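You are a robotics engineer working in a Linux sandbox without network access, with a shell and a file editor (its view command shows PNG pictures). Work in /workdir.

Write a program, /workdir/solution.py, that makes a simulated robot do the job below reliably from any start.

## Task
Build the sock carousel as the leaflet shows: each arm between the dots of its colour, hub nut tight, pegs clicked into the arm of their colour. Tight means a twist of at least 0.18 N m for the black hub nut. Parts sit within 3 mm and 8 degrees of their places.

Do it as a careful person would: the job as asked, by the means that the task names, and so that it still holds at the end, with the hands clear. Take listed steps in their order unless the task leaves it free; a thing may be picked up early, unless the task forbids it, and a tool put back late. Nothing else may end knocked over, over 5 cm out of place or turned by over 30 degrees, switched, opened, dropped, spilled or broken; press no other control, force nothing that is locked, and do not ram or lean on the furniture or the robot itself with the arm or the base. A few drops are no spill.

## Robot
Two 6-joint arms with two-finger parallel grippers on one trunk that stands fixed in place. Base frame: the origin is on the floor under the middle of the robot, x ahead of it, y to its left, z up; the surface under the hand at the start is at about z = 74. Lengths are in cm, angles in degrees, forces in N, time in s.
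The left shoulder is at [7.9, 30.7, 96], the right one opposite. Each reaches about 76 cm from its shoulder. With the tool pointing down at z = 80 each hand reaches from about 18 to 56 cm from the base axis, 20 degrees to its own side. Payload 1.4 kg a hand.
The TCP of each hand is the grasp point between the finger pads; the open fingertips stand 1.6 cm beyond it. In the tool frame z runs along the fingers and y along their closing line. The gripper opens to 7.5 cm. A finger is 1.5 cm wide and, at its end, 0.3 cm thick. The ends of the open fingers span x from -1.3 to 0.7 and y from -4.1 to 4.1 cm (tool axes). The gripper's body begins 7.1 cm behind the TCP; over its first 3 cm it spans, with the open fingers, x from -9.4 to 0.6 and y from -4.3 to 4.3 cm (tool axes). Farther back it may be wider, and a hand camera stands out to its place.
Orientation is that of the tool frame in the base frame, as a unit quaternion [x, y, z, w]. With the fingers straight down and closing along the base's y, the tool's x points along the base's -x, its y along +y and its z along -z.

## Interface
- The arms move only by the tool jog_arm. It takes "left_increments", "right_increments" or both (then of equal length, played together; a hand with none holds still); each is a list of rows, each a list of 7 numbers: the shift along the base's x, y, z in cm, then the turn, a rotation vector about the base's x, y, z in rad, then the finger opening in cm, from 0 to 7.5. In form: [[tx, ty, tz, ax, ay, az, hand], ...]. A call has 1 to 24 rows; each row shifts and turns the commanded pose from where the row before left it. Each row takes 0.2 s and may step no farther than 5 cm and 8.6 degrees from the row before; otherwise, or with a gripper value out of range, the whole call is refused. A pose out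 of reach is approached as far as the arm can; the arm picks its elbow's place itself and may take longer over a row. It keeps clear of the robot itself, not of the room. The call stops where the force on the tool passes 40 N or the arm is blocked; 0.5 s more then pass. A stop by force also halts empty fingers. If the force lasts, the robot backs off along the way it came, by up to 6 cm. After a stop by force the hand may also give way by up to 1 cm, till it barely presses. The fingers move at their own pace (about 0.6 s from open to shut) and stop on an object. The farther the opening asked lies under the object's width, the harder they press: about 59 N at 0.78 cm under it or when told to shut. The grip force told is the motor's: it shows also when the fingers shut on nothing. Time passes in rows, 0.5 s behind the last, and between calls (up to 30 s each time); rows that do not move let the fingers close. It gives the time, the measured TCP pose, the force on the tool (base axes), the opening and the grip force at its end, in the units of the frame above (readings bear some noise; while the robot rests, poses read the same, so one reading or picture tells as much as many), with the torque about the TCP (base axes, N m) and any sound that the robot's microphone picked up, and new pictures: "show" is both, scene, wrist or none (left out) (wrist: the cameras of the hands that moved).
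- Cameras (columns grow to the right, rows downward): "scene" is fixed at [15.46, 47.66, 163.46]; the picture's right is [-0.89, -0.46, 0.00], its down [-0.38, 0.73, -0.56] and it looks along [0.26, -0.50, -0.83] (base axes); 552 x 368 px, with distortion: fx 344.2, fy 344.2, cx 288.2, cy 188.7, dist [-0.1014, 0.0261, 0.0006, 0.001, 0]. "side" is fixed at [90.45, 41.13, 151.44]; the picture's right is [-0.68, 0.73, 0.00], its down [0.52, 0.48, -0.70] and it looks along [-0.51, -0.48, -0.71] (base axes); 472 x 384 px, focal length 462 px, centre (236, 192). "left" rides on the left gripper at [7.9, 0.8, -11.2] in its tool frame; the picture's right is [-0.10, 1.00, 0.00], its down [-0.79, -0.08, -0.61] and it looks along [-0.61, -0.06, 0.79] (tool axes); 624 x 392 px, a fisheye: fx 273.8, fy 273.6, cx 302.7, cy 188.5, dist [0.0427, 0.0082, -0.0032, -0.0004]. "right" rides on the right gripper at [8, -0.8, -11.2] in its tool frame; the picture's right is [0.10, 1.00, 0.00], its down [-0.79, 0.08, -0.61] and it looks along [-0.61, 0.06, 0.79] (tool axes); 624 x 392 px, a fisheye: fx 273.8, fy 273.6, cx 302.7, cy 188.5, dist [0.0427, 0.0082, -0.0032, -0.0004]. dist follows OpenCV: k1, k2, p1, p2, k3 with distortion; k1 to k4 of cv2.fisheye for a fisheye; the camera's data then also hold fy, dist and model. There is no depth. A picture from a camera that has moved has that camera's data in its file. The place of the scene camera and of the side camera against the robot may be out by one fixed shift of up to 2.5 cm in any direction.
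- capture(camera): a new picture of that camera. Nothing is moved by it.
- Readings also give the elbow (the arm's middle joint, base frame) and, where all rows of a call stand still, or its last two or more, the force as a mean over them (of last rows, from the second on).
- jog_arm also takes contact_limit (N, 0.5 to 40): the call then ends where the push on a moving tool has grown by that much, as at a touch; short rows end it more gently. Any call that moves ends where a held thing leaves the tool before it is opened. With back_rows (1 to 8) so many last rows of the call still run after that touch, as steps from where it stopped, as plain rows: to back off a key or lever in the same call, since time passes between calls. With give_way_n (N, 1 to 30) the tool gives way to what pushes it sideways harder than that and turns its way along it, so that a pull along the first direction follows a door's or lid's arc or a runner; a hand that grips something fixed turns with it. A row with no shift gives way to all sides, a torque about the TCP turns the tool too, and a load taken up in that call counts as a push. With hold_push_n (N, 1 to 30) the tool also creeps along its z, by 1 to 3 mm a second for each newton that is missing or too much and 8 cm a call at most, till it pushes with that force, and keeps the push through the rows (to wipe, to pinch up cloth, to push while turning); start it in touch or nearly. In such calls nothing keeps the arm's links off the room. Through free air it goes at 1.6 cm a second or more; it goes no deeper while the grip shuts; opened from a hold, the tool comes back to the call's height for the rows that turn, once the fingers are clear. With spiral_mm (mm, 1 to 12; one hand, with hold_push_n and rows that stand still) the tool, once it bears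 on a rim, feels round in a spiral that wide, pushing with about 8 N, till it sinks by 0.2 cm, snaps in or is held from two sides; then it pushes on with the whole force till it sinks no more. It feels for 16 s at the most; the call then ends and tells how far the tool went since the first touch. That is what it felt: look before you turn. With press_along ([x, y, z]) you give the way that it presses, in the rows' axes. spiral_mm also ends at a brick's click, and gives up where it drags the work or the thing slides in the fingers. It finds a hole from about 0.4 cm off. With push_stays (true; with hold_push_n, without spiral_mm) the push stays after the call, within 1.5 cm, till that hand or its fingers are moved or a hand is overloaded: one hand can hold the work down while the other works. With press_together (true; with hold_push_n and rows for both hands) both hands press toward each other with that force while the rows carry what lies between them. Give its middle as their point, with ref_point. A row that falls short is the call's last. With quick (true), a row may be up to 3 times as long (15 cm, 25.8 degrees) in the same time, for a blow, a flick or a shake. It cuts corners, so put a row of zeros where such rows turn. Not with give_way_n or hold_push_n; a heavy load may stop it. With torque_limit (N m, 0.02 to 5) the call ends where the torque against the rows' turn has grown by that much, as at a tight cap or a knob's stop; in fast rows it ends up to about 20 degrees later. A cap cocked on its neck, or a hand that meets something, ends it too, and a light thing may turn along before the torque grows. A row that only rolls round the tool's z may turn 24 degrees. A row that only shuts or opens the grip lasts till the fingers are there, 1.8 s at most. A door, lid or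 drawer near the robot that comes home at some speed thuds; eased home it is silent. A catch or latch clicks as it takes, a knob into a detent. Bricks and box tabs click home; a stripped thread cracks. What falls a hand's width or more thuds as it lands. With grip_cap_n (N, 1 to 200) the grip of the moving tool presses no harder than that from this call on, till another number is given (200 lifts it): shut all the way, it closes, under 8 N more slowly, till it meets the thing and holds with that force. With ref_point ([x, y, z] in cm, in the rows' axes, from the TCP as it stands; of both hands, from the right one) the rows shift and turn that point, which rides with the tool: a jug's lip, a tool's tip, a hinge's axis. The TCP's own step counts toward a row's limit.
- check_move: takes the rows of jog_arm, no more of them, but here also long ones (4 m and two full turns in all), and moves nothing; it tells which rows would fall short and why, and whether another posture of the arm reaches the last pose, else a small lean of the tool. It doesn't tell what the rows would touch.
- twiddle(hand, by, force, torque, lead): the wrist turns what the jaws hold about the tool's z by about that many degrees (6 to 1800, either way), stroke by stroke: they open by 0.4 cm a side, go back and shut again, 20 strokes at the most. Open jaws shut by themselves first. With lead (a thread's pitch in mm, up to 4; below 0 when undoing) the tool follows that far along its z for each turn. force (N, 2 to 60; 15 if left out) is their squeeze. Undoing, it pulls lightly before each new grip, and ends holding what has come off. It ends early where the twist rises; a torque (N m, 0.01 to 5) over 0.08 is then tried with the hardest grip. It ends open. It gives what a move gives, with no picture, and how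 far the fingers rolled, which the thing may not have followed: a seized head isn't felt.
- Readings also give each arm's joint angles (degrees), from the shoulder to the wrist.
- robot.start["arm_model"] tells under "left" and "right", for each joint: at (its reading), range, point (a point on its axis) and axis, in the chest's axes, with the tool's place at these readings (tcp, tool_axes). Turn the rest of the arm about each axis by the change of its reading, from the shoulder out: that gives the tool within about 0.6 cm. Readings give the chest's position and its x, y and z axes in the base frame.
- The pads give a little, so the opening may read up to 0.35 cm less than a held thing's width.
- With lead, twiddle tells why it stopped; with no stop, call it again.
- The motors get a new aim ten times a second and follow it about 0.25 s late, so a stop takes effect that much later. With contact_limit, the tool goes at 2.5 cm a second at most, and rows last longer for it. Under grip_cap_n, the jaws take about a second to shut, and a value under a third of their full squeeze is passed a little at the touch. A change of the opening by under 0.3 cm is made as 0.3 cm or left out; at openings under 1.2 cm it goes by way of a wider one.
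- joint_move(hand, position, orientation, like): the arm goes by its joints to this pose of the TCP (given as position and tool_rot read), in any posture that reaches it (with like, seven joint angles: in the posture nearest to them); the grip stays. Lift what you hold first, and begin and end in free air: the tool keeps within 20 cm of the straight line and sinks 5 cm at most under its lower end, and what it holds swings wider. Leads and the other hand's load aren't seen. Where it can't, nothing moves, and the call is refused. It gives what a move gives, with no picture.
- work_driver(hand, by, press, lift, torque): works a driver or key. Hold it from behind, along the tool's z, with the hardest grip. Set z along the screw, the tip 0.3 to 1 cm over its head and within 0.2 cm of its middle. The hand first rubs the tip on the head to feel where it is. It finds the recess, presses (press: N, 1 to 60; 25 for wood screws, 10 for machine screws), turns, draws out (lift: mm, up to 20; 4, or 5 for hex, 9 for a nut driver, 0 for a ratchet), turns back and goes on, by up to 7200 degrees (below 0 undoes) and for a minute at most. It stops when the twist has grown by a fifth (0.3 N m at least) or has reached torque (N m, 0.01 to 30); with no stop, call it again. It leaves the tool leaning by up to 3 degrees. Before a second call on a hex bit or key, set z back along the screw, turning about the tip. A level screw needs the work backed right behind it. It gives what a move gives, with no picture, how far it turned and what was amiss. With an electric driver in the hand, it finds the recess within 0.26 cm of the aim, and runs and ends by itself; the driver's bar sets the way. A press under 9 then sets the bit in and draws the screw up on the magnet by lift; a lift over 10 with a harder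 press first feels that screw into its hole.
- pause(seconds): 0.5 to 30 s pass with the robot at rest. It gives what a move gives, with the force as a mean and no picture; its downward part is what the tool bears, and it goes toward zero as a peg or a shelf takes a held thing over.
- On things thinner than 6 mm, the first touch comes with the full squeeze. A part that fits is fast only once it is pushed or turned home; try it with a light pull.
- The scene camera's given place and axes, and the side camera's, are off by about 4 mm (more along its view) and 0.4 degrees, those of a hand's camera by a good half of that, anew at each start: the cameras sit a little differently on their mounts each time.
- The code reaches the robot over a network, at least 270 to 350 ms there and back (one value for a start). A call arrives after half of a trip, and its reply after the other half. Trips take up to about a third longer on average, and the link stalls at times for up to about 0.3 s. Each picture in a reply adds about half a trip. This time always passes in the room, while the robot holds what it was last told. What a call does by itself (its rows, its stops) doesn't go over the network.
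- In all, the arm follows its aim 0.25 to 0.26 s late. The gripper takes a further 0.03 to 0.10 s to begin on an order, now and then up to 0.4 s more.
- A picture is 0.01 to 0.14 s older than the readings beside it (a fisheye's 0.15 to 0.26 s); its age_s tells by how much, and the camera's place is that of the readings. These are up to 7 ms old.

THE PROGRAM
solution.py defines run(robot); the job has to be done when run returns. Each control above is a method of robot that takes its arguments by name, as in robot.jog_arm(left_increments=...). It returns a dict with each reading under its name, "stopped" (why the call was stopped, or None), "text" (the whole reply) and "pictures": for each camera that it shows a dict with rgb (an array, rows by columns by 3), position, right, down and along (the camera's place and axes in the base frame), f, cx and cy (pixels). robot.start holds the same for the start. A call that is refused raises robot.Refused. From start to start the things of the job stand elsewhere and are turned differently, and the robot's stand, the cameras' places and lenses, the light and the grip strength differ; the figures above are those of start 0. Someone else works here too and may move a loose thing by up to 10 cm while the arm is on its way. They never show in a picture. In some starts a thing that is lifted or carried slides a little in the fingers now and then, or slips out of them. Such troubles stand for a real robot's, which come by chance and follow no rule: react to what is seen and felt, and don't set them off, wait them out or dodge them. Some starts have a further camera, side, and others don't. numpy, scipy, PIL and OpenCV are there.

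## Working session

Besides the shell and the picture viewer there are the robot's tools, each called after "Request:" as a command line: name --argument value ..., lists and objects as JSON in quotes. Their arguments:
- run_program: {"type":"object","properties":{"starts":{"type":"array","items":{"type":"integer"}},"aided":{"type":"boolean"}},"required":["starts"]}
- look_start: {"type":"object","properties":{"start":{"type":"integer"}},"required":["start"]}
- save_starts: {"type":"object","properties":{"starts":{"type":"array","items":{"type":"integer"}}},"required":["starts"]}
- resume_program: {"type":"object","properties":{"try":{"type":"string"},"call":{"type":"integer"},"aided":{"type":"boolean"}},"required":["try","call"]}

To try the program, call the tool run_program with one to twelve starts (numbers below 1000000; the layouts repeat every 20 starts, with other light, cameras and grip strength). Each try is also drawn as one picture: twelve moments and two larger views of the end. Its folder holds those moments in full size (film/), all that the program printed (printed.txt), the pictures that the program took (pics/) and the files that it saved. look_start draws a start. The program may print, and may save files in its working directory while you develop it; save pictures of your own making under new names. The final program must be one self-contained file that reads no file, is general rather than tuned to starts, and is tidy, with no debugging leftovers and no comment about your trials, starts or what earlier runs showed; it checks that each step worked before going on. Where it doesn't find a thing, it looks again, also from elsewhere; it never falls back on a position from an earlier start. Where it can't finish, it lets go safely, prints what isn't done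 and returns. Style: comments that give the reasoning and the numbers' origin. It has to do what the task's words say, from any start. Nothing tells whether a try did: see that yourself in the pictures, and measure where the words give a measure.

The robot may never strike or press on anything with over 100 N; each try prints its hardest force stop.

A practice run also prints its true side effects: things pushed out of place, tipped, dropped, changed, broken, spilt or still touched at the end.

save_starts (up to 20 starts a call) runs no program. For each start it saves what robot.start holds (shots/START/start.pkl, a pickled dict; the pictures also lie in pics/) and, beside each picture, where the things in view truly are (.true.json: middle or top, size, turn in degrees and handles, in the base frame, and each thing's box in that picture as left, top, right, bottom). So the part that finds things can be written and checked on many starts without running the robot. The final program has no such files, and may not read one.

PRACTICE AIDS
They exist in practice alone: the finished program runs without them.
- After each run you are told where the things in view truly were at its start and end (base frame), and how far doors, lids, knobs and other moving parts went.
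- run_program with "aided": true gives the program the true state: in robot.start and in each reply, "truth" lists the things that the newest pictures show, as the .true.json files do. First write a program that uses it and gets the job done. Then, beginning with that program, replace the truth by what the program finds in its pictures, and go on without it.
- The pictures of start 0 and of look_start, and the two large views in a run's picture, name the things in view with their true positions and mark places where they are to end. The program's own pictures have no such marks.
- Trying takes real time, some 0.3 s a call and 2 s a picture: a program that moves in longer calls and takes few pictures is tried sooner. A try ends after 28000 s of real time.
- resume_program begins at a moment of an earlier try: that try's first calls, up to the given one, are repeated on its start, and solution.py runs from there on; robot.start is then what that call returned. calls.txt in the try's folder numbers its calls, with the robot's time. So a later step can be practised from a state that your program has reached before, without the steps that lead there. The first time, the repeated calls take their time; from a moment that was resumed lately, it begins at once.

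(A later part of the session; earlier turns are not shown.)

```bash
cd /workdir/dev; cat src/p3.py src/p4.py
```

```text
# ------------------------------------------------------------------------- vision

# Convex pieces of a shut finger and of the gripper's body, in the tool frame.
FINGER_END = [(0.75, 0, 1.75), (0.75, 0.3, 1.75), (-1, 0, 1.75), (-1, 0.3, 1.75),
              (0.7, 0.8, -1), (-4.6, 0, -4.1)]
FINGER_ROOT = [(0.75, 0, 1.75), (0.7, 0.8, -1), (0.7, 2.5, -4.8), (0.9, 2.5, -6.6),
               (0.9, 0, -6.6), (-4.6, 0, -4.1), (-4.6, 2.5, -4.8), (-6, 0, -6.6), (-6, 2.5, -6.6)]
PALM = list(itertools.product((0.7, -9), (-5, -2.5, 0, 2.5, 5), (-6.1, -13)))
EDGE_ERROR = 0.6  # px; generous, since neighbouring edge points err alike


def sample(image, pixels):
    pixels = pixels.astype(np.float32)
    return cv2.remap(image, pixels[..., 0], pixels[..., 1], cv2.INTER_LINEAR,
                     borderMode=cv2.BORDER_REPLICATE)


class Outline:
    """The edge points of some bodies that a view should show."""

    def __init__(self, view, bodies, scene):
        eye = view.frame()[:3, 3]
        self.owner = np.repeat(range(len(bodies)), [len(body.shape.edges) for body in bodies])
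        edges = np.vstack([body.shape.edges for body in bodies])
        self.local, self.tint = edges[:, :3], edges[:, 12].astype(int)
        frames = np.array([body.frame() for body in bodies])[self.owner]
        turned = edges[:, :12].reshape(-1, 4, 3) @ frames[:, :3, :3].transpose(0, 2, 1)
        self.points, tangent = turned[:, 0] + frames[:, :3, 3], turned[:, 1]
        first, second = turned[:, 2], turned[:, 3]
        self.pixels = view.project(self.points)
        across = (view.project(self.points + 0.01 * tangent) - self.pixels)[:, ::-1] * [1, -1]
        out = np.where(edges[:, 13:] > 0, second, first + second)
        out = view.project(self.points + 0.01 * out) - self.pixels
        self.normals = across / np.linalg.norm(across, axis=1)[:, None]
        self.normals *= np.sign((out * across).sum(1))[:, None]

        sight = eye - self.points
        outline = (first * sight).sum(1) * (second * sight).sum(1) < 0
        near = np.linalg.norm(sight, axis=1) < 48  # farther off, a part is under 8 px wide
        self.keep((outline | (edges[:, 13] > 0)) & near & view.shows(self.pixels))
        self.keep(self.unhidden(eye, bodies, scene))

    def keep(self, chosen):
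        for name in ("owner", "local", "tint", "points", "pixels", "normals"):
            setattr(self, name, getattr(self, name)[chosen])

    def unhidden(self, eye, bodies, scene):
        """Which points have nothing before them, and nothing of their tint behind."""
        boxes = Boxes(scene)
        depth = np.linalg.norm(self.points - eye, axis=1)[:, None]
        hits = boxes.hits(eye, (self.points - eye) / depth, 0.1)
        other = np.array([[a is not b for b in scene] for a in bodies])
        alike = np.array([[b.tint == tint or {b.tint, tint} in LOOKALIKES for b in scene]
                          for tint in TINTS])
        before = (hits < depth - 0.45) & (boxes.middles[:, 2] > MAT)
        behind = np.isfinite(hits) & alike[self.tint][:, boxes.owners]
        return ~((before | behind) & other[self.owner][:, boxes.owners]).any(1)


class View:
    """A picture by a hand's camera. The hand's frame is one of the things fitted."""

    def __init__(self, picture, hand):
        self.hand = hand
        self.focal = np.array([picture["f"], picture["fy"]])
        self.centre = np.array([picture["cx"], picture["cy"]])
        self.distortion = picture["dist"]
        camera = at(*picture["position"])
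        axes = np.transpose([picture["right"], picture["down"], picture["along"]])
        camera[:3, :3] = Rotation.from_matrix(axes).as_matrix()
        self.mount = inverse(hand.reading) @ camera
        rgb = np.asarray(picture["rgb"], np.float32) / 255
        self.size = np.array(rgb.shape[1::-1])
        self.light = rgb ** 2.2  # blur mixes light, not pixel values
        self.free = self.free_pixels()
        self.maps = self.tint_maps(rgb)
        self.expected, self.confirmed = {}, {}

    def frame(self):
        return self.hand.frame() @ self.mount

    def project(self, points):
        x, y, z = np.moveaxis(carry(inverse(self.frame()), points), -1, 0)
        radius = np.hypot(x, y) + 1e-9
        angle = np.arctan2(radius, z)
        bent = angle * np.polyval([*self.distortion[::-1], 1], np.minimum(angle, 1.5) ** 2)
        return np.stack([x, y], -1) * (bent / radius)[..., None] * self.focal + self.centre

    def free_pixels(self):
        """Where the picture shows neither the gripper nor the lens's dark corners."""
        free = np.zeros(self.size[::-1], np.uint8)
        cv2.circle(free, self.centre.round().astype(int), 290, 1, -1)
        free[[0, -1]] = 0
        pieces = [PALM] + [(np.array(piece) + [0, self.hand.width / 2, 0]) * [1, side, 1]
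                           for piece in (FINGER_END, FINGER_ROOT) for side in (1, -1)]
        for piece in pieces:
            pixels = self.project(carry(self.hand.frame(), piece)).round().astype(np.int32)
            cv2.fillConvexPoly(free, cv2.convexHull(pixels), 0)
        return cv2.erode(free, cv2.getStructuringElement(cv2.MORPH_ELLIPSE, (11, 11))) > 0

    def shows(self, pixels):
        spot = np.clip(pixels.round(), 0, self.size - 1).astype(int)
        return self.free[spot[..., 1], spot[..., 0]]

    def tint_maps(self, rgb):
        """For each tint, a map that steps down by about 1 where a thing of that tint ends."""
        # Mat, table and wheel are grey and fill most of the view, which gives the cast.
        usable = rgb[self.free & (rgb.max(-1) < 0.96)][::7] + 0.01
        rgb = rgb / np.median(usable / usable.mean(1, keepdims=True), 0)
        hue, saturation, _ = cv2.split(cv2.cvtColor(rgb, cv2.COLOR_RGB2HSV))
        vivid = np.clip((saturation - 0.1) / 0.25, 0, 1)  # glare leaves tops as pale as 0.25
        maps = [vivid * np.clip(1.5 - np.abs(wrapped(hue - middle)) / width, 0, 1)
                for middle, width in HUES.values()]
        return np.array(maps + [np.log(rgb.min(-1) + 0.04), -np.log(rgb.mean(-1) + 0.04)])

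    def tinted(self, tints, pixels, maps=None):
        """Each row of pixels, looked up in the map of its tint."""
        maps = self.maps if maps is None else maps
        pixels = np.clip(pixels, 0, self.size - 1)
        pixels[..., 1] += np.asarray(tints)[:, None] * self.size[1]
        return sample(maps.reshape(-1, self.size[0]), pixels)

    def find_edges(self, outline, reach):
        """How far out along its normal each point's edge lies, and whether there is one."""
        def along(offsets):
            return outline.pixels[:, None] + offsets[..., None] * outline.normals[:, None]

        offsets = np.arange(-reach - 2, reach + 2.1, 0.5)
        profile = self.tinted(outline.tint, along(offsets))
        steps = (profile[:, :-8] + profile[:, 1:-7] - profile[:, 7:-1] - profile[:, 8:]) / 2
        offsets = offsets[4:-4]
        best = np.argmax(steps * (1 - 0.3 * (offsets / reach) ** 2), 1)
        found, offset = steps[np.arange(len(best)), best] > 0.3, offsets[best]
        # The share of the inner colour across the blur places the edge within a pixel.
        window = np.linspace(-2.5, 2.5, 11)
        for _ in range(2):
            profile = sample(self.light, along(offset[:, None] + window))
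            profile = profile - profile[:, -1:]
            share = (profile * profile[:, :1]).sum(-1)
            share /= share[:, :1] + 1e-9
            offset = offset + np.clip(share.sum(1) / 2 - 2.75, -1.5, 1.5)
        return offset, found

    def align(self, bodies, scene):
        """Shift the hand sideways to where the outlines best meet the picture."""
        outline = Outline(self, bodies, scene)
        outline.keep(slice(None, None, 2))
        if not len(outline.points):
            return
        steps = np.arange(-2.4, 2.5, 0.3)
        shifts = np.array(list(itertools.product(steps, steps, [0])))
        pixels = self.project(outline.points[:, None] - shifts)
        blurred = np.array([cv2.GaussianBlur(layer, None, 2) for layer in self.maps])
        inner, outer = (self.tinted(outline.tint, pixels + side * outline.normals[:, None], blurred)
                        for side in (-3, 3))
        score = (np.clip(inner - outer, 0, 0.7) * self.shows(pixels)).sum(0)
        best = shifts[np.argmax(score * (1 - 0.02 * (shifts ** 2).sum(1)))]
        self.hand.put(at(*best) @ self.hand.frame(), self.hand.spread)

    def fit(self, bodies, scene, reaches=(10, 6, 3, 2)):
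        """Move the hand and the bodies, each within its slack, onto the picture's edges."""
        for reach in reaches:
            outline = Outline(self, bodies, scene)
            self.expected = {body: (outline.owner == i).sum() for i, body in enumerate(bodies)}
            self.confirmed = dict.fromkeys(bodies, 0)
            if not len(outline.points):
                return
            offset, found = self.find_edges(outline, reach)
            outline.pixels = outline.pixels + offset[:, None] * outline.normals
            outline.keep(found)
            for _ in range(3):
                misses = self.improve(outline, bodies, reach / 5)
            for owner in outline.owner[np.abs(misses) < 1]:
                self.confirmed[bodies[owner]] += 1

    def improve(self, outline, bodies, softness):
        """One Gauss-Newton step; edges that miss by over softness count little."""
        movable = list(dict.fromkeys(link for body in [self.hand, *bodies]
                                     for link in body.lineage() if link.spread.any()))
        frames = np.array([body.frame() for body in bodies])[outline.owner]
        points = (frames[:, :3, :3] @ outline.local[..., None])[..., 0] + frames[:, :3, 3]
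        probes = self.project(points[:, None] + 0.01 * np.eye(4)[:, 1:])
        probes = ((probes - outline.pixels[:, None]) * outline.normals[:, None]).sum(-1)
        misses, slope = probes[:, 0], (probes[:, 1:] - probes[:, :1]) / 0.01
        columns = []
        for link in movable:
            frame = link.frame()
            moment = np.radians(np.cross(points - frame[:3, 3], slope))
            effect = np.hstack([slope @ frame[:3, :3], moment @ frame[:3, :3]]) @ link.spread
            # The camera rides on the hand, so the hand's move shifts all but what it holds.
            rides = np.array([link in body.lineage() for body in bodies], float)
            columns.append(effect * (rides[outline.owner, None] - (link is self.hand)))
        matrix = np.hstack(columns)
        weighted = matrix.T / (1 + (misses / softness) ** 2) / max(EDGE_ERROR, softness) ** 2
        offsets = np.concatenate([link.offset for link in movable])
        offsets -= np.linalg.solve(weighted @ matrix + np.eye(len(offsets)),
                                   weighted @ misses + offsets)
        for link, offset in zip(movable, offsets.reshape(-1, 6)):
            link.offset = offset
        return misses

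    def support(self, *bodies):
        """The share of these bodies' outlines that the last fit found in the picture."""
        expected = sum(self.expected.get(body, 0) for body in bodies)
        return sum(self.confirmed.get(body, 0) for body in bodies) / max(expected, 1)

    def search(self, probes, height, yaws, cell, area, hidden=None):
        """Slide a pattern over a level plane; gives its best frame and score.

        probes lists (tint, points, weight): the score sums weight times the mean of the
        tint's map at the points. area is a frame with half a length and width about it.
        """
        middle, half_x, half_y = area
        radius = math.ceil(max(np.linalg.norm(p, axis=1).max() for _, p, _ in probes) / cell)
        xs, ys = (np.arange(-half - radius * cell, half + radius * cell, cell)
                  for half in (half_x, half_y))
        grid = np.stack(np.meshgrid(xs, ys, height, indexing="ij"), -1)[:, :, 0]
        pixels = self.project(carry(middle, grid))
        seen = self.shows(pixels)
        if hidden is not None:
            seen &= sample(hidden, pixels) == 0
        layers = {}
        for tint in {tint for tint, _, _ in probes}:
            layer = sample(self.maps[TINTS.index(tint)], pixels)
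            layers[tint] = np.where(seen, layer, np.median(layer))
        best = at(), -np.inf
        for yaw in yaws:
            score = 0
            for tint, points, weight in probes:
                kernel = np.zeros((2 * radius + 1,) * 2, np.float32)
                cells = (carry(turn(2, yaw), points) / cell).round().astype(int) + radius
                np.add.at(kernel, (cells[:, 0], cells[:, 1]), weight / len(points))
                score = score + cv2.filter2D(layers[tint], -1, kernel)
            score = score[radius:-radius, radius:-radius]
            i, j = np.unravel_index(np.argmax(score), score.shape)
            if score[i, j] > best[1]:
                best = middle @ at(xs[i + radius], ys[j + radius], 0, yaw), score[i, j]
        return best


def ring(radius):
    return radius * spokes(np.arange(0, 360, 5))


def border(length, width):
    corners = rectangle(length, width)
    return np.vstack([np.linspace(a, b, math.ceil(np.linalg.norm(b - a) / 0.3), endpoint=False)
                      for a, b in zip(corners, np.roll(corners, -1, 0))])


class Kit:
    """The model of the board, the wheel and the parts, and the searches that fill it."""

    def __init__(self):
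        self.wheel = Body("wheel", "white", wheel_shape())
        self.board = Body("board", "mat", board_shape())
        self.racks = [Body("rack", "wood", rack_shape()) for _ in RACKS]
        self.arms = {colour: Body("arm", colour, arm_shape(colour)) for colour in BEARINGS}
        self.pegs = [Body("peg", colour, peg_shape(colour)) for colour in 2 * list(BEARINGS)]
        self.nut = Body("nut", "dark", nut_shape())
        self.known = []  # the bodies whose places are known

    def learn(self, *bodies):
        self.known += [body for body in bodies if body not in self.known]

    def forget(self, body):
        self.known = [other for other in self.known if other is not body]

    def on_board(self, margin=8.0):
        """The area to search for a part: the board and the table just round it."""
        return self.board.frame(), 14.6 + margin, 38.7 + margin

    def keep_fit(self, view):
        """What lies loose and was seen well is next expected where it lies now."""
        for body in self.known:
            if body.parent is None and body.spread.any():
                if view.support(body) > 0.4:
                    body.put(body.local(), LOOSE)
                body.offset = np.zeros(6)

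    def find_wheel(self, view):
        """Find the wheel afresh. It fixes the frame for both hands, so once it is
        known the hand is moved to it, not it to the hand."""
        wheel, hand = self.wheel, view.hand
        rim = [("white", ring(13.3), 1), ("white", ring(11.2), -0.5), ("white", ring(15.4), -0.5)]
        dots = [(colour, carry(turn(2, bearing), np.vstack([ring(0.5) + [RIM_PIN, side, 0]
                                                            for side in (1.62, -1.62)])), 1)
                for colour, bearing in BEARINGS.items()]
        # The hand's true tilt is up to 6 degrees off its reading, which warps the rim.
        believed, guesses = hand.frame(), []
        for twist in itertools.product([0], [0], (-2, 0, 2), (-4, 0, 4), (-4, 0, 4), [0]):
            hand.put(nudged(believed, twist), FIXED)
            guesses.append((*view.search(rim, RIM_TOP, [0], 0.5, (at(45, 0, MAT), 20, 28)),
                            hand.frame()))
        for found, _, guess in sorted(guesses, key=lambda entry: -entry[1])[:4]:
            hand.put(guess, FIXED)
            found, _ = view.search(dots, RIM_TOP, range(0, 360, 4), 0.4, (found, 1.3, 1.3))
            wheel.put(wheel.frame() if wheel in self.known else found, FIXED)
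            hand.put(wheel.frame() @ inverse(found) @ guess, slack((2, 2, 2), (5, 5, 5)))
            view.fit([wheel], self.known or [wheel], (16, 12, 8, 5, 3, 2))
            wheel.put(wheel.frame(), LOOSE)
            if view.expected[wheel] > 100 and view.support(wheel) > 0.7:
                self.learn(wheel)
                return True
        hand.put(believed, FIXED)
        return False

    def find_board(self, view):
        """The mat is dark on a light table. Its racks are on the side away from the robot."""
        mat = [("dark", border(27.6, 75.6), 1), ("dark", border(31.2, 79.2), -1)]
        middle = at(*self.wheel.frame()[:3, 3])
        found, _ = view.search(mat, 0, range(-90, 90, 3), 0.6, (middle, 11, 11))
        self.board.put(found, ROUGH)
        self.learn(self.board, *self.racks)
        for rack, (x, y) in zip(self.racks, RACKS):
            rack.put(at(x, y), slack((0.05, 0.05, 0), (0, 0, 0.3)), self.board)
        self.wheel.put(self.wheel.frame(), FIXED)
        view.fit(self.known, self.known)
        self.wheel.put(self.wheel.frame(), LOOSE)
        self.board.put(self.board.frame(), FIXED)
        if view.support(self.board) < 0.5:
            self.known = [self.wheel]
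        return self.board in self.known

    def read_racks(self, view, side):
        """Each side's two racks hold one peg of each colour; match colours to holes."""
        pegs = self.pegs[:6] if side < 0 else self.pegs[6:]
        holes = [(rack, at(0, y, RACKED_FOOT)) for rack in self.racks
                 if rack.anchor[1, 3] * side > 0 for y in (-RACK_PITCH, 0, RACK_PITCH)]
        axis = np.outer(np.linspace(2.5, 6.8, 12), UP)
        shares = []
        for rack, hole in holes:
            pixels = view.project(carry(rack.frame() @ hole, axis))
            shares.append([(sample(view.maps[TINTS.index(peg.tint)], pixels[None])
                            * view.shows(pixels)).mean() for peg in pegs])
        for i, j in zip(*linear_sum_assignment(shares, maximize=True)):
            if shares[i][j] > 0.6 and pegs[j] not in self.known:
                pegs[j].put(holes[i][1], UPRIGHT, holes[i][0])
                self.learn(pegs[j])

    def covered(self, view, tints):
        """The pixels that show known parts of these tints."""
        mask = np.zeros(view.size[::-1], np.uint8)
        signs = np.array(list(itertools.product((1, -1), repeat=3)))
        for body in self.known:
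            if body.tint in tints:
                for box, half in zip(body.frame() @ body.shape.boxes, body.shape.halves):
                    pixels = view.project(carry(box, signs * (half + 0.3)))
                    cv2.fillConvexPoly(mask, cv2.convexHull(pixels.round().astype(np.int32)), 1)
        return mask

    def try_place(self, view, part, frame, spread=ROUGH):
        """Take a place that a search gave only if the part's outline fits there."""
        hand = view.hand
        hand_spread = hand.spread
        hand.put(hand.frame(), FIXED)
        part.put(frame, spread)
        view.fit([part], self.known + [part], (6, 4, 3, 2))
        hand.put(hand.frame(), hand_spread)
        part.put(part.frame(), LOOSE)
        if view.expected[part] >= 12 and view.support(part) > (0.3 if part is self.nut else 0.55):
            self.learn(part)
        return part in self.known

    def find_arm(self, view, arm):
        bar = [(arm.tint, border(11.4, 0.6), 1), (arm.tint, border(13.8, 3.4), -1)]
        hidden = self.covered(view, (arm.tint, "wood"))
        found, score = view.search(bar, 0.8, range(0, 180, 5), 0.3, self.on_board(), hidden)
        return score > 0.45 and self.try_place(view, arm, found)

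    def find_parts(self, view):
        """Search a fitted view for all parts whose places are not known."""
        for side in (1, -1):
            self.read_racks(view, side)
        for arm in self.arms.values():
            if arm not in self.known:
                self.find_arm(view, arm)
        if self.nut not in self.known:
            self.find_nut(view)

    def find_nut(self, view):
        """Its body hardly stands out from the mat, but its bore is the blackest spot."""
        bore = [("dark", ring(0.25), 1), ("dark", ring(1.1), -0.6), ("dark", ring(3.8), -0.4)]
        bore += [(tint, ring(0.9), -4) for tint in BEARINGS]  # not a hole in a coloured part
        found, score = view.search(bore, NUT_HEIGHT, [0], 0.15, self.on_board(4))
        return score > 0.7 and self.try_place(view, self.nut, found)
```

```bash
cd /workdir/dev; cat src/p5.py
```

```text
# ------------------------------------------------------------------------- motion

# How far each joint trails its aim, going up and going down, from friction (measured).
LAG_UP = np.array([0.45, 1.35, 1.0, 1.9, 0.85, 0.65])
LAG_DOWN = np.array([0.45, 1.6, 1.1, 1.05, 0.85, 0.65])
STIFFNESS = np.array([80, 80, 80, 10, 10, 10])  # N m per radian (measured)
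WANDER = slack((1, 1, 1), (2, 2, 2))  # how far the hand may be from where it is believed
RUN_UP = 2.5  # the length of a settling stroke


def gripper_balls(opening):
    """Balls (x, y, z, radius) that fill the gripper, its camera and its wrist."""
    balls = []
    # Slices of a finger: z, thickness, front x, back x.
    for z, thick, front, back in ((1.45, 0.3, 0.6, -1.0), (0.3, 0.55, 0.6, -1.8),
                                  (-1, 0.8, 0.6, -2.7), (-2.5, 1.4, 0.6, -3.6),
                                  (-4.3, 2.2, 0.6, -4.7)):
        for x in np.linspace(front - thick / 2, back + thick / 2, 3):
            balls += [(x, side * (opening + thick) / 2, z, thick / 2) for side in (1, -1)]
    balls += itertools.product((-0.5, -3, -6, -8.3), (-3.8, -1.3, 1.3, 3.8), (-7.3, -10), [1.2])
    balls += [(8.8, y, -12.4, 2.0) for y in (-0.8, 0.8)]  # the hands mirror each other
    balls += [(x, 0, -12.6, 1.2) for x in (2, 4, 6)] + [(-4.4, 0, z, 4.0) for z in (-14, -19)]
    return np.array(balls)


def body_balls(body):
    """Balls along the longest side of a part's boxes, in the part's own frame."""
    balls = []
    for box, half in zip(body.shape.boxes, body.shape.halves):
        radius, longest = np.sort(half)[1], np.argmax(half)
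        span = half[longest] - radius
        for along in np.linspace(-span, span, 1 + math.ceil(span / 0.7)):
            balls.append((*carry(box, along * np.eye(3)[longest]), min(radius, 1.5)))
    return np.array(balls)


class Hand(Body):
    """One arm. As a body, it is the tool's true frame as far as that is known."""

    def __init__(self, robot, name):
        super().__init__(name + " hand", "dark", Shape())
        self.robot, self.name = robot, name
        self.side = 1 if name == "left" else -1
        self.root = at(*(np.round(robot.start["chest position"]) + [6, 30 * self.side, 0]))
        # The true frame is that of the read joints plus six angle errors, then shifted.
        self.errors = np.zeros(9)
        self.doubt = np.diag([2.0] + [3.0] * 5 + [1.5] * 3) ** 2
        self.read(robot.start)
        self.aim, self.opening = self.reading, min(self.width, 7.5)
        self.joints_seen, self.lag = self.joints, np.zeros(6)
        self.held, self.parked = None, False

    def read(self, reply):
        self.reply = reply
        self.reading = at(*reply[self.name + "_position"])
        self.reading[:3, :3] = Rotation.from_quat(reply[self.name + "_tool_rot"]).as_matrix()
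        self.joints = joints_for(inverse(self.root) @ self.reading)
        self.width = reply[self.name + "_grip_width"]
        self.put(self.frame_at(self.joints), WANDER)

    def frame_at(self, joints):
        return at(*self.errors[6:]) @ self.root @ tool_at(joints + self.errors[:6])

    def solve(self, frame):
        """The joint readings that put the tool at a true frame; None if there are none."""
        joints = joints_for(inverse(at(*self.errors[6:]) @ self.root) @ frame)
        if joints is None:
            return None
        joints = joints - self.errors[:6]
        return joints if (LOWEST < joints).all() and (joints < HIGHEST).all() else None

    def reach(self, frame):
        joints = self.solve(frame)
        if joints is None:
            raise Trouble(f"the {self} cannot reach its aim")
        return joints

    def calibrate(self):
        """Explain the frame that a picture gave by the errors (a Kalman filter step).
        The errors change with posture, by about a degree across the board."""
        seen, before = self.frame(), self.errors
        moved = min(np.abs(self.joints - self.joints_seen).max(), 80)
        self.doubt += np.diag([0.15 + 0.012 * moved] * 6 + [0.03 + 0.003 * moved] * 3) ** 2
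        for _ in range(4):
            effect = np.hstack([jacobian(self.joints + self.errors[:6]), np.eye(6, 3)])
            gain = self.doubt @ effect.T @ inverse(effect @ self.doubt @ effect.T + 1e-4 * np.eye(6))
            miss = gap(self.frame_at(self.joints), seen)
            self.errors = before + gain @ (miss + effect @ (self.errors - before))
        self.doubt = (np.eye(9) - gain @ effect) @ self.doubt
        self.joints_seen = self.joints
        self.put(self.frame_at(self.joints), WANDER)

    def picture(self):
        return View(self.robot.capture(camera=self.name)["pictures"][self.name], self)

    def aimed_joints(self):
        return joints_for(inverse(self.root) @ self.aim)

    def send(self, path):
        """Aim at these joint angles, one row each. Tells whether a snap was heard."""
        rows, heard = [], False
        for joints in path:
            goal = self.root @ tool_at(joints)
            step = gap(self.aim, goal)
            count = max(1, math.ceil(np.linalg.norm(step[:3]) / 4.8),
                        math.ceil(np.linalg.norm(step[3:]) / 8.4))  # a row's limits
            shift = np.round(step[:3] / count, 2)  # the robot rounds likewise
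            row = [*shift, *np.radians(step[3:] / count), self.opening]
            rows += count * [[float(number) for number in row]]
            goal[:3, 3] = self.aim[:3, 3] + count * shift
            self.aim = goal
        for first in range(0, len(rows), 24):
            reply = self.robot.jog_arm(**{self.name + "_increments": rows[first:first + 24]})
            self.read(reply)
            heard |= "snap" in reply["text"]
            if reply["stopped"]:
                self.aim, self.lag = self.reading, np.zeros(6)
                raise Trouble(f"the {self} was stopped: {reply['stopped']}")
        return heard

    def follow(self, path):
        """Move through these joint angles, each aim leading by the friction's lag."""
        aims, last = [], self.joints
        for joints in path:
            step, last = joints - last, joints
            self.lag = np.where(step > 0.1, LAG_UP, np.where(step < -0.1, -LAG_DOWN, self.lag))
            aims.append(joints + self.lag)
        self.send(aims)

    def relax(self):
        """Aim at where the arm is, so that it neither pushes nor springs when it lets go."""
        self.lag = np.zeros(6)
        self.send([self.joints])

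    def set_opening(self, opening):
        self.opening = opening
        self.send([self.aimed_joints()] * 2)

    def balls(self):
        balls = gripper_balls(self.width)
        if self.held:
            part = body_balls(self.held)
            part[:, :3] = carry(self.held.local(), part[:, :3])
            balls = np.vstack([balls, part])
        return balls

    def raised(self, frame, height):
        """The joints for a frame lifted to a height. The reach shrinks with height, so
        the tool leans outward as far as it must."""
        lifted = at(z=height - frame[2, 3]) @ frame
        out = lifted[:3, 3] - self.root[:3, 3]
        axis = np.cross(out, UP) / np.linalg.norm(out[:2])
        for lean in range(0, 41, 2):
            joints = self.solve(nudged(lifted, np.r_[0, 0, 0, lean * axis]))
            if joints is not None and (joints[2] > 38 or height <= frame[2, 3]):
                return joints
        return None

    def climb(self, frame, height):
        """The path straight up from a frame to a height; None if it is out of reach."""
        count = max(math.ceil((height - frame[2, 3]) / 1.5), 0)
        path = [self.raised(frame, z) for z in np.linspace(frame[2, 3], height, count + 1)]
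        return None if any(joints is None for joints in path) else path

    def sweep(self, start, end, pace=3.5):
        """A path on which all joints turn evenly; pace is in cm a row."""
        step = gap(self.frame_at(start), self.frame_at(end))
        length = max(np.linalg.norm(step[:3]), np.linalg.norm(step[3:]) / 2)
        count = math.ceil(length / pace) + 2
        share = np.linspace(0, 1, count + 1)[1:]
        share -= 0.6 * np.sin(2 * np.pi * share) / (2 * np.pi)  # a gentle start and end
        return list(start + np.outer(share, end - start))

    def stroke(self, goal, way, bias):
        """Come down on a frame so that friction holds each joint back by a known amount:
        all first back off against their way, then creep along it."""
        line = [self.reach(at(z=z) @ goal) for z in np.linspace(RUN_UP, 0, 9)]
        lag = np.where(way > 0, LAG_UP, -LAG_DOWN)
        back = line[0] - lag - way + bias
        self.lag = lag + bias
        self.send([(self.aimed_joints() + back) / 2, back, back, line[0] + bias]
                  + [joints + self.lag for joints in line])
        return line[-1] - self.joints

    def descent(self, depth):
        """The aims that go on straight down from the present aim."""
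        frame, aimed = self.frame(), self.aimed_joints()
        depths = np.linspace(0, depth, 2 + int(abs(depth) / 0.3))[1:]
        return [aimed + self.reach(at(z=-down) @ frame) - self.joints for down in depths]

    def push_offset(self, force):
        """By how much the aim must lie beyond the joints for a plain downward force."""
        levers = np.degrees(jacobian(self.joints + self.errors[:6])[2]) / 100
        return np.degrees(-force * levers / STIFFNESS)
```

```bash
cd /workdir/dev; cat src/p6.py
```

```text
# ------------------------------------------------------------------------ the job

class Kind:
    """How a kind of part is handled. Heights are over the part's own origin."""

    def __init__(self, grip, top, opening, widths, marks, in_hand):
        self.grip, self.top = grip, top  # where the TCP goes, and what the fingers pass
        self.opening, self.widths = opening, widths  # to come with; read when it is held
        self.marks = np.array(marks, float)  # the points that have to meet their places
        self.in_hand = slack(*in_hand, pivot=grip * UP)


KINDS = {
    # The fingertips stand 1.6 beyond the TCP, so they stop 0.4 over the mat or flange.
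    "arm": Kind(2.0, COLLAR_TOP, 3.4, (1.0, 1.6), [(HOLE, 0, 0), (-HOLE, 0, 0)],
                ((0.15, 0.15, 0.06), (1.5, 1.5, 1.5))),
    "peg": Kind(5.6, 7.2, 3.2, (0.8, 1.4), [(0, 0, 0)], ((0.12, 0.1, 0.05), (1.5, 2, 2))),
    "nut": Kind(2.25, NUT_HEIGHT, 5.4, (2.8, 3.6), [(0, 0, 0)], ((0.15, 0.15, 0.06), (0, 0, 0))),
}


# Places to look from, 21 over the board: x, y towards the hand's side, yaw and lean.
LOOKOUTS = [(-10, 23, 0, 4), (-6, 27, 0, 25), (-14, 8, 0, 0), (-6, 5, -10, 20),
            (-14, 36, 15, 0), (-2, 38, 10, 20), (-18, 22, 0, -5), (0, 18, -20, 28)]


def strain(joints):
    """A cost for postures near the joints' limits, where the arm steers worst."""
    excess = [60 - joints[2], abs(joints[3]) - 65, abs(joints[4]) - 45, abs(joints[5]) - 85]
    return (np.maximum(excess, 0) ** 2).sum() / 25


class Builder:
    def __init__(self, robot):
        self.robot, self.kit = robot, Kit()
        self.hands = [Hand(robot, "right"), Hand(robot, "left")]
        self.fitted = []

    # -- getting about

    def clearance(self, frames, balls, ignore=()):
        """The least room between balls on the tool, at any of these frames, and the scene."""
        points = np.vstack([carry(frame, balls[:, :3]) for frame in frames])
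        kit = self.kit
        bodies = [b for b in kit.known if b not in ignore and b.lineage()[-1] not in self.hands]
        room = Boxes(bodies).distance(points) if bodies else np.full(len(points), np.inf)
        if kit.board in kit.known:
            # The leaflet stands 4 cm or more beyond the board and leans away from it.
            x, _, z = carry(inverse(kit.board.frame()), points).T
            room = np.minimum(room, 18.0 + 0.2 * z - x)
        return (room - np.tile(balls[:, 3], len(frames))).min()

    def route(self, hand, start, goal, balls):
        """Up, across and down, as low as is safe: a part that slips out falls least."""
        best, floor = (-np.inf, None), max(start[2, 3], goal[2, 3])
        for height in floor + np.arange(0, 16, 1.5):
            up, down = hand.climb(start, height), hand.climb(goal, height)
            if up is None or down is None:
                continue
            across = hand.sweep(up[-1], down[-1], pace=1.2)
            room = self.clearance([hand.frame_at(joints) for joints in across], balls)
            if room > best[0]:
                across = hand.sweep(up[-1], down[-1])
                best = room, up[1:] + up[-1:] + across + down[::-1]
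            if room > 2.0:  # the arm may stray or sag by over a centimetre on its way
                break
        return best

    def travel(self, hand, goal):
        for other in self.hands:
            if other is not hand:
                self.park(other)
        room, path = self.route(hand, hand.frame(), goal, hand.balls())
        if room < 0.5:
            raise Trouble(f"no clear way for the {hand}")
        hand.parked = False
        hand.follow(path)

    def park(self, hand):
        """Out of the other hand's way, and clear of the work."""
        if hand.parked:
            return
        goal = at(25, 44 * hand.side, MAT + 21) @ pointing(25 * hand.side, 0)
        room, path = self.route(hand, hand.frame(), goal, hand.balls())
        if room < 0.5:
            raise Trouble(f"no clear way for the {hand}")
        hand.follow(path)
        hand.parked = True

    # -- looking

    def look(self, hand):
        """Take a picture, and correct the hand's frame and the model by it."""
        kit, view = self.kit, hand.picture()
        standing = [body for body in kit.known if body is not hand.held]
        view.align(standing, kit.known)
        view.fit(kit.known, kit.known)
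        if view.support(*standing) < 0.45:
            hand.put(hand.frame_at(hand.joints), WANDER)
            raise Trouble(f"the {hand}'s picture does not fit the model")
        kit.keep_fit(view)
        hand.calibrate()
        return view

    def locate(self, hand):
        """Let a hand find the wheel and the board, from one place after another."""
        kit, side = self.kit, hand.side
        hand.opening = 7.5
        for x, y, yaw, lean in ((33, 6, -10, 15), (30, 14, 0, 8), (32, -2, -25, 22),
                                (28, 2, -20, 0), (32, 20, -25, 22)):
            self.travel(hand, at(x, y * side, MAT + 24) @ pointing(yaw * side, lean))
            view = hand.picture()
            if kit.find_wheel(view) and (kit.board in kit.known or kit.find_board(view)):
                view.fit(kit.known, kit.known)
                kit.keep_fit(view)
                hand.calibrate()
                kit.find_parts(view)
                return
        raise Trouble(f"the {hand}'s camera does not find the wheel and the board")

    def scout(self, parts, near):
        """Look over the board, first near a point, till these parts are found."""
        kit, lookouts = self.kit, []
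        for hand, (x, y, yaw, lean) in itertools.product(self.hands, LOOKOUTS):
            frame = kit.board.frame() @ at(x, y * hand.side, 21)
            frame = at(*frame[:3, 3]) @ pointing(yaw * hand.side, lean)
            if hand.solve(frame) is not None:
                lookouts.append((hand, frame))
        lookouts.sort(key=lambda entry: np.linalg.norm(entry[1][:2, 3] - near[:2]))
        for hand, frame in lookouts:
            if all(part in kit.known for part in parts):
                return
            hand.opening = 7.5
            self.travel(hand, frame)
            kit.find_parts(self.look(hand))

    def survey(self):
        """Find all parts. Each hand looks at its own end of the board, from two places."""
        for hand in self.hands:
            self.locate(hand)
            for x, y, yaw, lean in LOOKOUTS[:2]:
                frame = self.kit.board.frame() @ at(x, y * hand.side, 21)
                self.travel(hand, at(*frame[:3, 3]) @ pointing(yaw * hand.side, lean))
                self.kit.find_parts(self.look(hand))

    # -- planning

    def grasps(self, part):
        """Tool frames in the part's frame, each with a cost."""
        kind = KINDS[part.kind]
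        yaws = range(0, 360, 30) if part.kind == "nut" else (0, 180)
        leans = [0] if part.kind == "nut" else range(-15, 51, 5)
        for yaw, lean in itertools.product(yaws, leans):
            yield at(z=kind.grip) @ pointing(yaw, lean), abs(lean - 5) + max(lean - 30, 0)

    def plan(self, part, goals):
        """The cheapest (cost, hand, grasp, goal) that takes a part to one of the goals."""
        kind = KINDS[part.kind]
        balls = gripper_balls(kind.opening)
        over = at(z=kind.top - kind.grip + 2.2 + RUN_UP)
        options = []
        for hand, (grasp, cost) in itertools.product(self.hands, self.grasps(part)):
            pick = part.frame() @ grasp
            ends = hand.solve(pick), hand.solve(over @ pick)
            if any(joints is None for joints in ends):
                continue
            cost += strain(ends[1])
            for goal in goals:
                ends = [hand.solve(at(z=z) @ goal @ grasp) for z in (0, 2 + RUN_UP)]
                if all(joints is not None for joints in ends):
                    twist = 0.05 * (abs(ends[0][4]) + abs(ends[0][5]))
                    options.append((cost + strain(ends[1]) + twist, hand, grasp, goal))
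        best = None
        for cost, hand, grasp, goal in sorted(options, key=lambda option: option[0]):
            if best and cost > best[0]:
                break
            frames = [at(z=z) @ frame @ grasp for frame in (part.frame(), goal) for z in (0.8, 3)]
            room = self.clearance(frames, balls, [part])
            cost += 25 * max(1.1 - room, 0)
            if room > 0.25 and (not best or cost < best[0]):
                best = cost, hand, grasp, goal
        return best

    # -- fine moves

    def settle(self, hand, goal, marks, tolerance, watch):
        """Come down on goal(), again and again, till the marks (points on the tool) lie
        over their places within the tolerance. The goal follows what the pictures show."""
        def miss():
            return np.linalg.norm((carry(goal(), marks) - carry(hand.frame(), marks))[:, :2],
                                  axis=1).max()

        descent = hand.reach(goal()) - hand.reach(at(z=RUN_UP) @ goal())
        way, bias = np.where(descent < -0.05, -1, 1), np.zeros(6)
        for count in range(12):
            # A stroke scatters by most of a millimetre, so the bias is a running mean.
            bias = bias + hand.stroke(goal(), way, bias) / min(count + 1, 2.5)
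            allowed = tolerance * (1 + 0.1 * count)
            if count == 0 or miss() < allowed:
                watch(self.look(hand))
                if miss() < allowed:
                    return
        raise Trouble(f"the {hand} does not settle")

    def pick(self, hand, part, grasp):
        kind = KINDS[part.kind]
        hover = kind.top - kind.grip + 2.2  # the fingertips 0.6 over the part

        def watch(view):
            if view.support(part) < (0.25 if part.kind == "nut" else 0.5):
                self.kit.forget(part)
                raise Trouble(f"the {part} is not where it was")

        def goal(height=hover):
            return at(z=height) @ part.frame() @ grasp

        hand.opening = kind.opening
        self.travel(hand, goal(hover + RUN_UP + 1))
        watch(self.look(hand))
        self.settle(hand, goal, [(1, 0, 1), (-1, 0, 1)], 0.25, watch)
        hand.send(hand.descent(hand.frame()[2, 3] - goal(0)[2, 3]))
        hand.set_opening(0)
        if not kind.widths[0] < hand.width < kind.widths[1]:
            raise Trouble(f"the {part} is not between the fingers")
        # Seen while it still stands on its support, the part's height in the hand is known.
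        part.put(part.frame(), slack((0.2, 0.2, 0.02), (1.5, 1.5, 3), kind.grip * UP))
        self.look(hand)
        part.put(inverse(hand.frame()) @ part.frame(), kind.in_hand, hand)
        hand.held = part
        hand.follow(hand.climb(hand.frame(), hand.frame()[2, 3] + 3)[1:])

    def bring(self, hand, place, hover, tolerance):
        """Carry the held part to hover over place(), a frame that follows the wheel."""
        part = hand.held

        def watch(view):
            if view.support(part) < (0.25 if part.kind == "nut" else 0.5):
                raise Trouble(f"the {part} has moved in the fingers")

        def goal(height=hover):
            return at(z=height) @ place() @ inverse(part.local())

        self.travel(hand, goal(hover + RUN_UP + 1))
        watch(self.look(hand))
        self.settle(hand, goal, carry(part.local(), KINDS[part.kind].marks), tolerance, watch)

    def let_go(self, hand):
        part = hand.held
        part.put(part.frame(), LOOSE)
        hand.relax()
        hand.set_opening(KINDS[part.kind].opening)
        hand.held = None

    def withdraw(self, hand, rise):
        """Up and away. It ends going down, as the joints' play is taken up that way."""
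        frame = hand.frame()
        path = hand.climb(frame, frame[2, 3] + rise)
        hand.follow(path[1:])

    def fit_arm(self, arm):
        wheel = self.kit.wheel
        seats = [turn(2, BEARINGS[arm.tint]) @ at((RIM_PIN + HUB_PIN) / 2, 0, RIM_TOP, yaw)
                 for yaw in (0, 180)]
        goals = [wheel.frame() @ seat for seat in seats]
        plan = self.plan(arm, goals)
        if not plan:
            raise Trouble(f"no way to take the {arm} to its pins")
        _, hand, grasp, goal = plan
        seat = inverse(wheel.frame()) @ goal
        self.pick(hand, arm, grasp)
        for _ in range(5):
            self.bring(hand, lambda: wheel.frame() @ seat, PIN_TOP - RIM_TOP + 0.5, 0.08)
            height = (inverse(wheel.frame() @ seat) @ arm.frame())[2, 3]
            hand.send(hand.descent(height + 0.3))
            self.look(hand)
            ends = carry(inverse(wheel.frame() @ seat) @ arm.frame(), KINDS["arm"].marks)
            if ends[:, 2].max() < 0.55:
                break
            self.withdraw(hand, 3)
        else:
            raise Trouble(f"the {arm} does not go onto its pins")
        self.let_go(hand)
        arm.put(seat, slack((0.1, 0.1, 0.3), (2, 3, 1)), wheel)
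        self.withdraw(hand, 4)
        view = self.look(hand)
        ends = carry(inverse(seat) @ arm.local(), KINDS["arm"].marks)
        if view.support(arm) < 0.5 or ends[:, 2].max() > 0.3:
            raise Trouble(f"the {arm} does not lie on its pins")
        arm.put(seat, PINNED, wheel)
        self.fitted.append(arm)

    def socket(self, colour, inner):
        """The frame of a latched peg, on its arm."""
        arm = self.kit.arms[colour]
        outward = np.sign(arm.anchor[:3, 3] @ arm.anchor[:3, 0])
        return at((-SOCKET if inner else SOCKET) * outward, 0, PEG_FOOT)

    def plan_peg(self, peg, inner):
        socket = self.kit.arms[peg.tint].frame() @ self.socket(peg.tint, inner)
        return self.plan(peg, [socket @ turn(2, yaw) for yaw in range(0, 360, 15)])

    def fit_peg(self, peg, inner):
        arm = self.kit.arms[peg.tint]
        plan = self.plan_peg(peg, inner)
        if not plan:
            raise Trouble(f"no way to take a {peg} to its socket")
        _, hand, grasp, goal = plan
        seat = inverse(arm.frame()) @ goal
        self.pick(hand, peg, grasp)
        for _ in range(4):
            self.bring(hand, lambda: arm.frame() @ seat, COLLAR_TOP - PEG_FOOT + 0.5, 0.1)
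            height = (inverse(arm.frame() @ seat) @ peg.frame())[2, 3]
            if self.press_peg(hand, height):
                break
            hand.relax()
            self.withdraw(hand, 3)
        else:
            raise Trouble(f"a {peg} does not click")
        self.let_go(hand)
        peg.put(seat, UPRIGHT, arm)
        self.withdraw(hand, 4.5)
        self.fitted.append(peg)

    def press_peg(self, hand, height):
        snapped = hand.send(hand.descent(height))
        aimed, offset = hand.aimed_joints(), hand.push_offset(1)
        self.look(hand)
        force = 0
        while not snapped and force < 32:
            snapped = hand.send([aimed + offset * (force + more) for more in (1, 2, 3, 4)])
            force += 4
        self.look(hand)
        if force:
            hand.send([aimed + offset * less for less in np.linspace(force, 0, 5)[1:]])
        return snapped

    def attempt(self, part, step):
        for _ in range(4):
            try:
                self.scout([part], part.frame()[:3, 3])
                return step()
            except Trouble as trouble:
                print(trouble)
                if part in self.kit.known:
                    raise

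    def build(self):
        kit = self.kit
        self.survey()
        for colour in ("green", "purple", "orange", "blue", "yellow", "red"):
            arm = kit.arms[colour]
            self.attempt(arm, lambda: self.fit_arm(arm))


def run(robot):
    builder = Builder(robot)
    try:
        builder.build()
    except Trouble as trouble:
        print("Not finished:", trouble)
```

```bash
cd /workdir/dev; cat tail.py rp.py; ls /workdir/runs | tail -30
```

```text
# ======================= development only =======================
import pickle, base64, zlib, time, traceback, re, functools
np.set_printoptions(precision=2, suppress=True, linewidth=200)
DEV = dict(log=[], calls=0, pics=0, truth=None, t=0, texts=[])
def _bodies(b):
    k = b.kit
    return [k.wheel, k.board, *k.racks, *k.arms.values(), *k.pegs, k.nut, *b.hands]
def snapshot(b):
    B = _bodies(b); ix = lambda x: None if x is None else B.index(x)
    skip = ('robot', 'shape', 'parent', 'held', 'reply')
    return dict(bodies=[({k: (v.copy() if hasattr(v, 'copy') else v) for k, v in x.__dict__.items() if k not in skip}, ix(x.parent), ix(getattr(x, 'held', None))) for x in B],
                known=[ix(x) for x in b.kit.known], fitted=[ix(x) for x in b.fitted],
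                extra={k: v for k, v in b.__dict__.items() if k not in ('robot', 'kit', 'hands', 'fitted') and isinstance(v, (np.ndarray, float, int))})
def restore(b, s):
    B = _bodies(b)
    for x, (d, p, h) in zip(B, s['bodies']):
        x.__dict__.update({k: (v.copy() if hasattr(v, 'copy') else v) for k, v in d.items()}); x.parent = None if p is None else B[p]
        if isinstance(x, Hand): x.held = None if h is None else B[h]
    b.kit.known = [B[i] for i in s['known']]; b.fitted = [B[i] for i in s['fitted']]; b.__dict__.update(s.get('extra', {}))
class _Spy:
    def __init__(s, r): s.r = r; s.start = r.start; s.Refused = r.Refused
    def __getattr__(s, n):
        f = getattr(s.r, n)
        def g(**k):
            d = f(**k); DEV['calls'] += 1; DEV['t'] = d.get('time', DEV['t'])
            if d.get('truth'): DEV['truth'] = d['truth']
            x = [l for l in d['text'].split('\n') if l and not re.match(r'time:|(left|right)_(position|tool_rot|ft_force|ft_torque|grip_width|grip_force|joint angles|elbow):|chest |(right|left) joints allow|truth', l)]
            if x and n != 'capture': P('  TEXT', x)
            if n == 'capture':
                DEV['pics'] += 1; p = dict(d['pictures'][k['camera']]); p['rgb'] = cv2.imencode('.png', p['rgb'])[1].tobytes()
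                DEV['log'].append(dict(n=DEV['pics'], call=DEV['calls'], hand=k['camera'], pic=p, state=snapshot(DEV['b']), truth=d.get('truth'), where=[f.name for f in traceback.extract_stack()[:-1] if f.name not in ('w', 'picture')][-3:]))
            return d
        return g
def P(*a): DEV['texts'].append(f"[{DEV['calls']:4d} {DEV['t']:6.1f}] " + ' '.join(map(str, a)))
_print = print
def print(*a): P('PRINT', *a)
def hook(cls, name, before=None, after=None):
    f = getattr(cls, name, None)
    if f is None: return
    def w(s, *a, **k):
        if before: before(s, *a, **k)
        r = f(s, *a, **k)
        if after: after(r, s, *a, **k)
        return r
    setattr(cls, name, w)
def _truth(b, part):
    T = [t for t in DEV['log'][-1]['truth'] or [] if t['name'].startswith(part.tint + (' car' if part.kind == 'arm' else ' swi'))]
    if not T: return ''
    F = DEV.get('shift', np.eye(4)) @ part.frame(); c = carry(F, [0, 0, .72 if part.kind == 'arm' else 3.6])
    t = min(T, key=lambda t: np.linalg.norm(np.array(t['centre']) - c))
    return f"true {t['centre']} yaw {t['yaw']} tilt {t['tilt']} est-true {c - t['centre']} {wrapped(2 * (heading(F) - t['yaw'])) / 2:.1f}"
def _after_look(v, b, hand, *a, **k):
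    w = b.kit.wheel; s = ''
    part = hand.held or DEV.get('part')
    if part: s = f"{part} {v.confirmed.get(part)}/{v.expected.get(part)} off {part.spread @ part.offset} " + _truth(b, part)
    P(f"  look{DEV['pics']} {hand.name[0]} sup {v.support(*b.kit.known):.2f} corr {gap(DEV['before'], hand.frame())} wheel {w.frame()[:2, 3]} {heading(w.frame()):.1f} {v.confirmed.get(w)}/{v.expected.get(w)}", s)
def _check(b, *a, **k):
    DEV.setdefault('checks', {})[DEV['calls']] = snapshot(b); DEV['part'] = a[0] if a and isinstance(a[0], Body) else None; P('==== STEP', *map(str, a))
def _plan(b, hand, part, grasp):
    DEV['part'] = part; P('  pick', hand.name, part, 'lean %.0f' % math.degrees(math.asin(np.clip(grasp[2, 0], -1, 1)) * -1), hand.solve(part.frame() @ grasp))
def _after_survey(r, b):
    k = b.kit; P('survey', [h.errors for h in b.hands], 'missing', [str(x) for x in _bodies(b)[:-2] if x not in k.known], 'known', len(k.known), 'board', k.board.frame()[:3, 3], heading(k.board.frame()))
    T = [(t, p) for l in DEV['log'] for t in l['truth'] or [] for p in k.pegs if p in k.known and t['name'].startswith(p.tint + ' swi')]
    D = [np.array(t['centre']) - carry(p.frame(), [0, 0, 3.6]) for t, p in T]; D = [d for d in D if np.linalg.norm(d) < 8]
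    if D: 
        A = np.array([carry(p.frame(), [0, 0, 3.6]) for t, p in T]); B = np.array([t['centre'] for t, p in T]); m = np.linalg.norm(A - B, axis=1) < 8; A, B = A[m, :2] @ [1, 1j], B[m, :2] @ [1, 1j]
        r = ((B - B.mean()) * np.conj(A - A.mean())).sum(); r /= abs(r); t = B.mean() - r * A.mean(); DEV['shift'] = at(t.real, t.imag, 0, np.degrees(np.angle(r))); P('  shift', t, np.degrees(np.angle(r)), np.abs(r * A + t - B).mean())
hook(Builder, 'look', lambda b, h, *a, **k: DEV.update(before=h.frame()), _after_look)
hook(Builder, 'survey', None, _after_survey)
hook(Builder, 'pick', _plan)
for _n in ('fit_arm', 'fit_peg', 'fit_nut', 'tighten'): hook(Builder, _n, _check)
hook(Builder, 'settle', None, lambda r, b, h, goal, *a, **k: P('  settled', gap(goal(), h.frame()), 'q', h.joints, 'lag', h.lag))
hook(Hand, 'stroke', None, lambda r, h, goal, *a: P('    stroke', gap(goal, h.frame())))
hook(Hand, 'set_opening', None, lambda r, h, o: P('  width', h.width))
hook(Builder, 'route', None, lambda r, b, h, s, g, *a: P('  route room %.1f rows %d top %.1f' % (r[0], len(r[1] or []), max([h.frame_at(j)[2, 3] for j in r[1] or []] + [0]))))
_init = Builder.__init__
def _new(s, r): _init(s, r); DEV['b'] = s
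Builder.__init__ = _new
_run = run
def dump(): pickle.dump(dict(log=DEV['log'], checks=DEV.get('checks'), shift=DEV.get('shift'), last=snapshot(DEV['b']), calls=DEV['calls']), open('log.pkl', 'wb'))
def run(robot):
    try:
        if 'EXPERIMENT' in globals():
            b = Builder(_Spy(robot))
            if 'STATE' in globals():
                s, DEV['shift'], DEV['calls'] = pickle.loads(zlib.decompress(base64.b64decode(STATE))); restore(b, s)
            EXPERIMENT(b)
        else: _run(_Spy(robot))
    except Exception: print(traceback.format_exc())
    finally:
        dump(); P('cpu', time.process_time(), 'pics', DEV['pics'])
        open('log.txt', 'w').write('\n'.join(DEV['texts']) + '\n')
"""replay helpers"""
import sys,pickle,glob,builtins; sys.path.insert(0,'/workdir/dev')
import numpy as np,cv2
from PIL import Image
import sol; from sol import *
_t=open('/workdir/dev/tail.py').read(); exec(_t[_t.index('def _bodies'):_t.index('class _Spy')])
np.set_printoptions(precision=2,suppress=True,linewidth=200)
class FR:
    start=pickle.load(open('/workdir/shots/0/start.pkl','rb'))
    def capture(s,camera): return {'pictures':{camera:s.pic}}
def load(run): return pickle.load(open(f'/workdir/runs/{run}/log.pkl','rb'))
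def setup(l,b=None):
    b=b or Builder(FR()); restore(b,l['state']); p=dict(l['pic']); p['rgb']=cv2.imdecode(np.frombuffer(p['rgb'],np.uint8),1); b.robot.pic=p
    return b,[h for h in b.hands if h.name==l['hand']][0]
def draw(v,bodies,S=2,crop=None,text=''):
    im=cv2.resize((v.light**(1/2.2)*255).astype(np.uint8),None,fx=S,fy=S,interpolation=cv2.INTER_CUBIC)
    if bodies:
        o=Outline(v,bodies,bodies)
        if len(o.points):
            off,f=v.find_edges(o,2)
            for p,e,k in zip(o.pixels,off,f): cv2.circle(im,tuple(np.round((p+.5)*S-.5).astype(int)),1 if S>1.2 else 0,(0,255,255) if k and abs(e)<1 else (255,0,255),-1)
    if crop: im=im[int(crop[1]*S):int(crop[3]*S),int(crop[0]*S):int(crop[2]*S)].copy()
    cv2.putText(im,text,(4,14),0,.5,(255,255,0),1); return im
def sheet(ims,cols=2,out='/tmp/a.png'):
    ims=ims+[0*ims[0]]*(-len(ims)%cols); Image.fromarray(np.vstack([np.hstack(ims[i:i+cols]) for i in range(0,len(ims),cols)])).save(out)
def show(run,ns,S=1,cols=2,crop=None,fit=True):
    L=load(run)['log']; ims=[]
    for l in L:
        if l['n'] in ns:
            b,h=setup(l)
            try: v=b.look(h) if fit else h.picture()
            except Trouble as t: print(l['n'],t); v=h.picture()
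            ims.append(draw(v,b.kit.known if fit else [],S,crop,f"{l['n']} {l['where'][-2:]}"))
    sheet(ims,cols)
if __name__=='__main__':
    a=sys.argv; show(a[1],list(map(int,a[2].split(','))),float(a[3]) if len(a)>3 else 1,int(a[4]) if len(a)>4 else 2,tuple(map(int,a[5].split(','))) if len(a)>5 and a[5]!='-' else None,len(a)<=6)
002_start0
003_start9
004_start9
005_start9
006_start9
007_start9
008_start9
009_start9
010_start9
011_start9
012_start9
013_start9
014_start5
014_start9
015_start0
015_start11
015_start12
015_start15
015_start17
015_start19
015_start2
015_start3
015_start4
015_start5
015_start7
015_start8
016_start4
016_start5
016_start9
```

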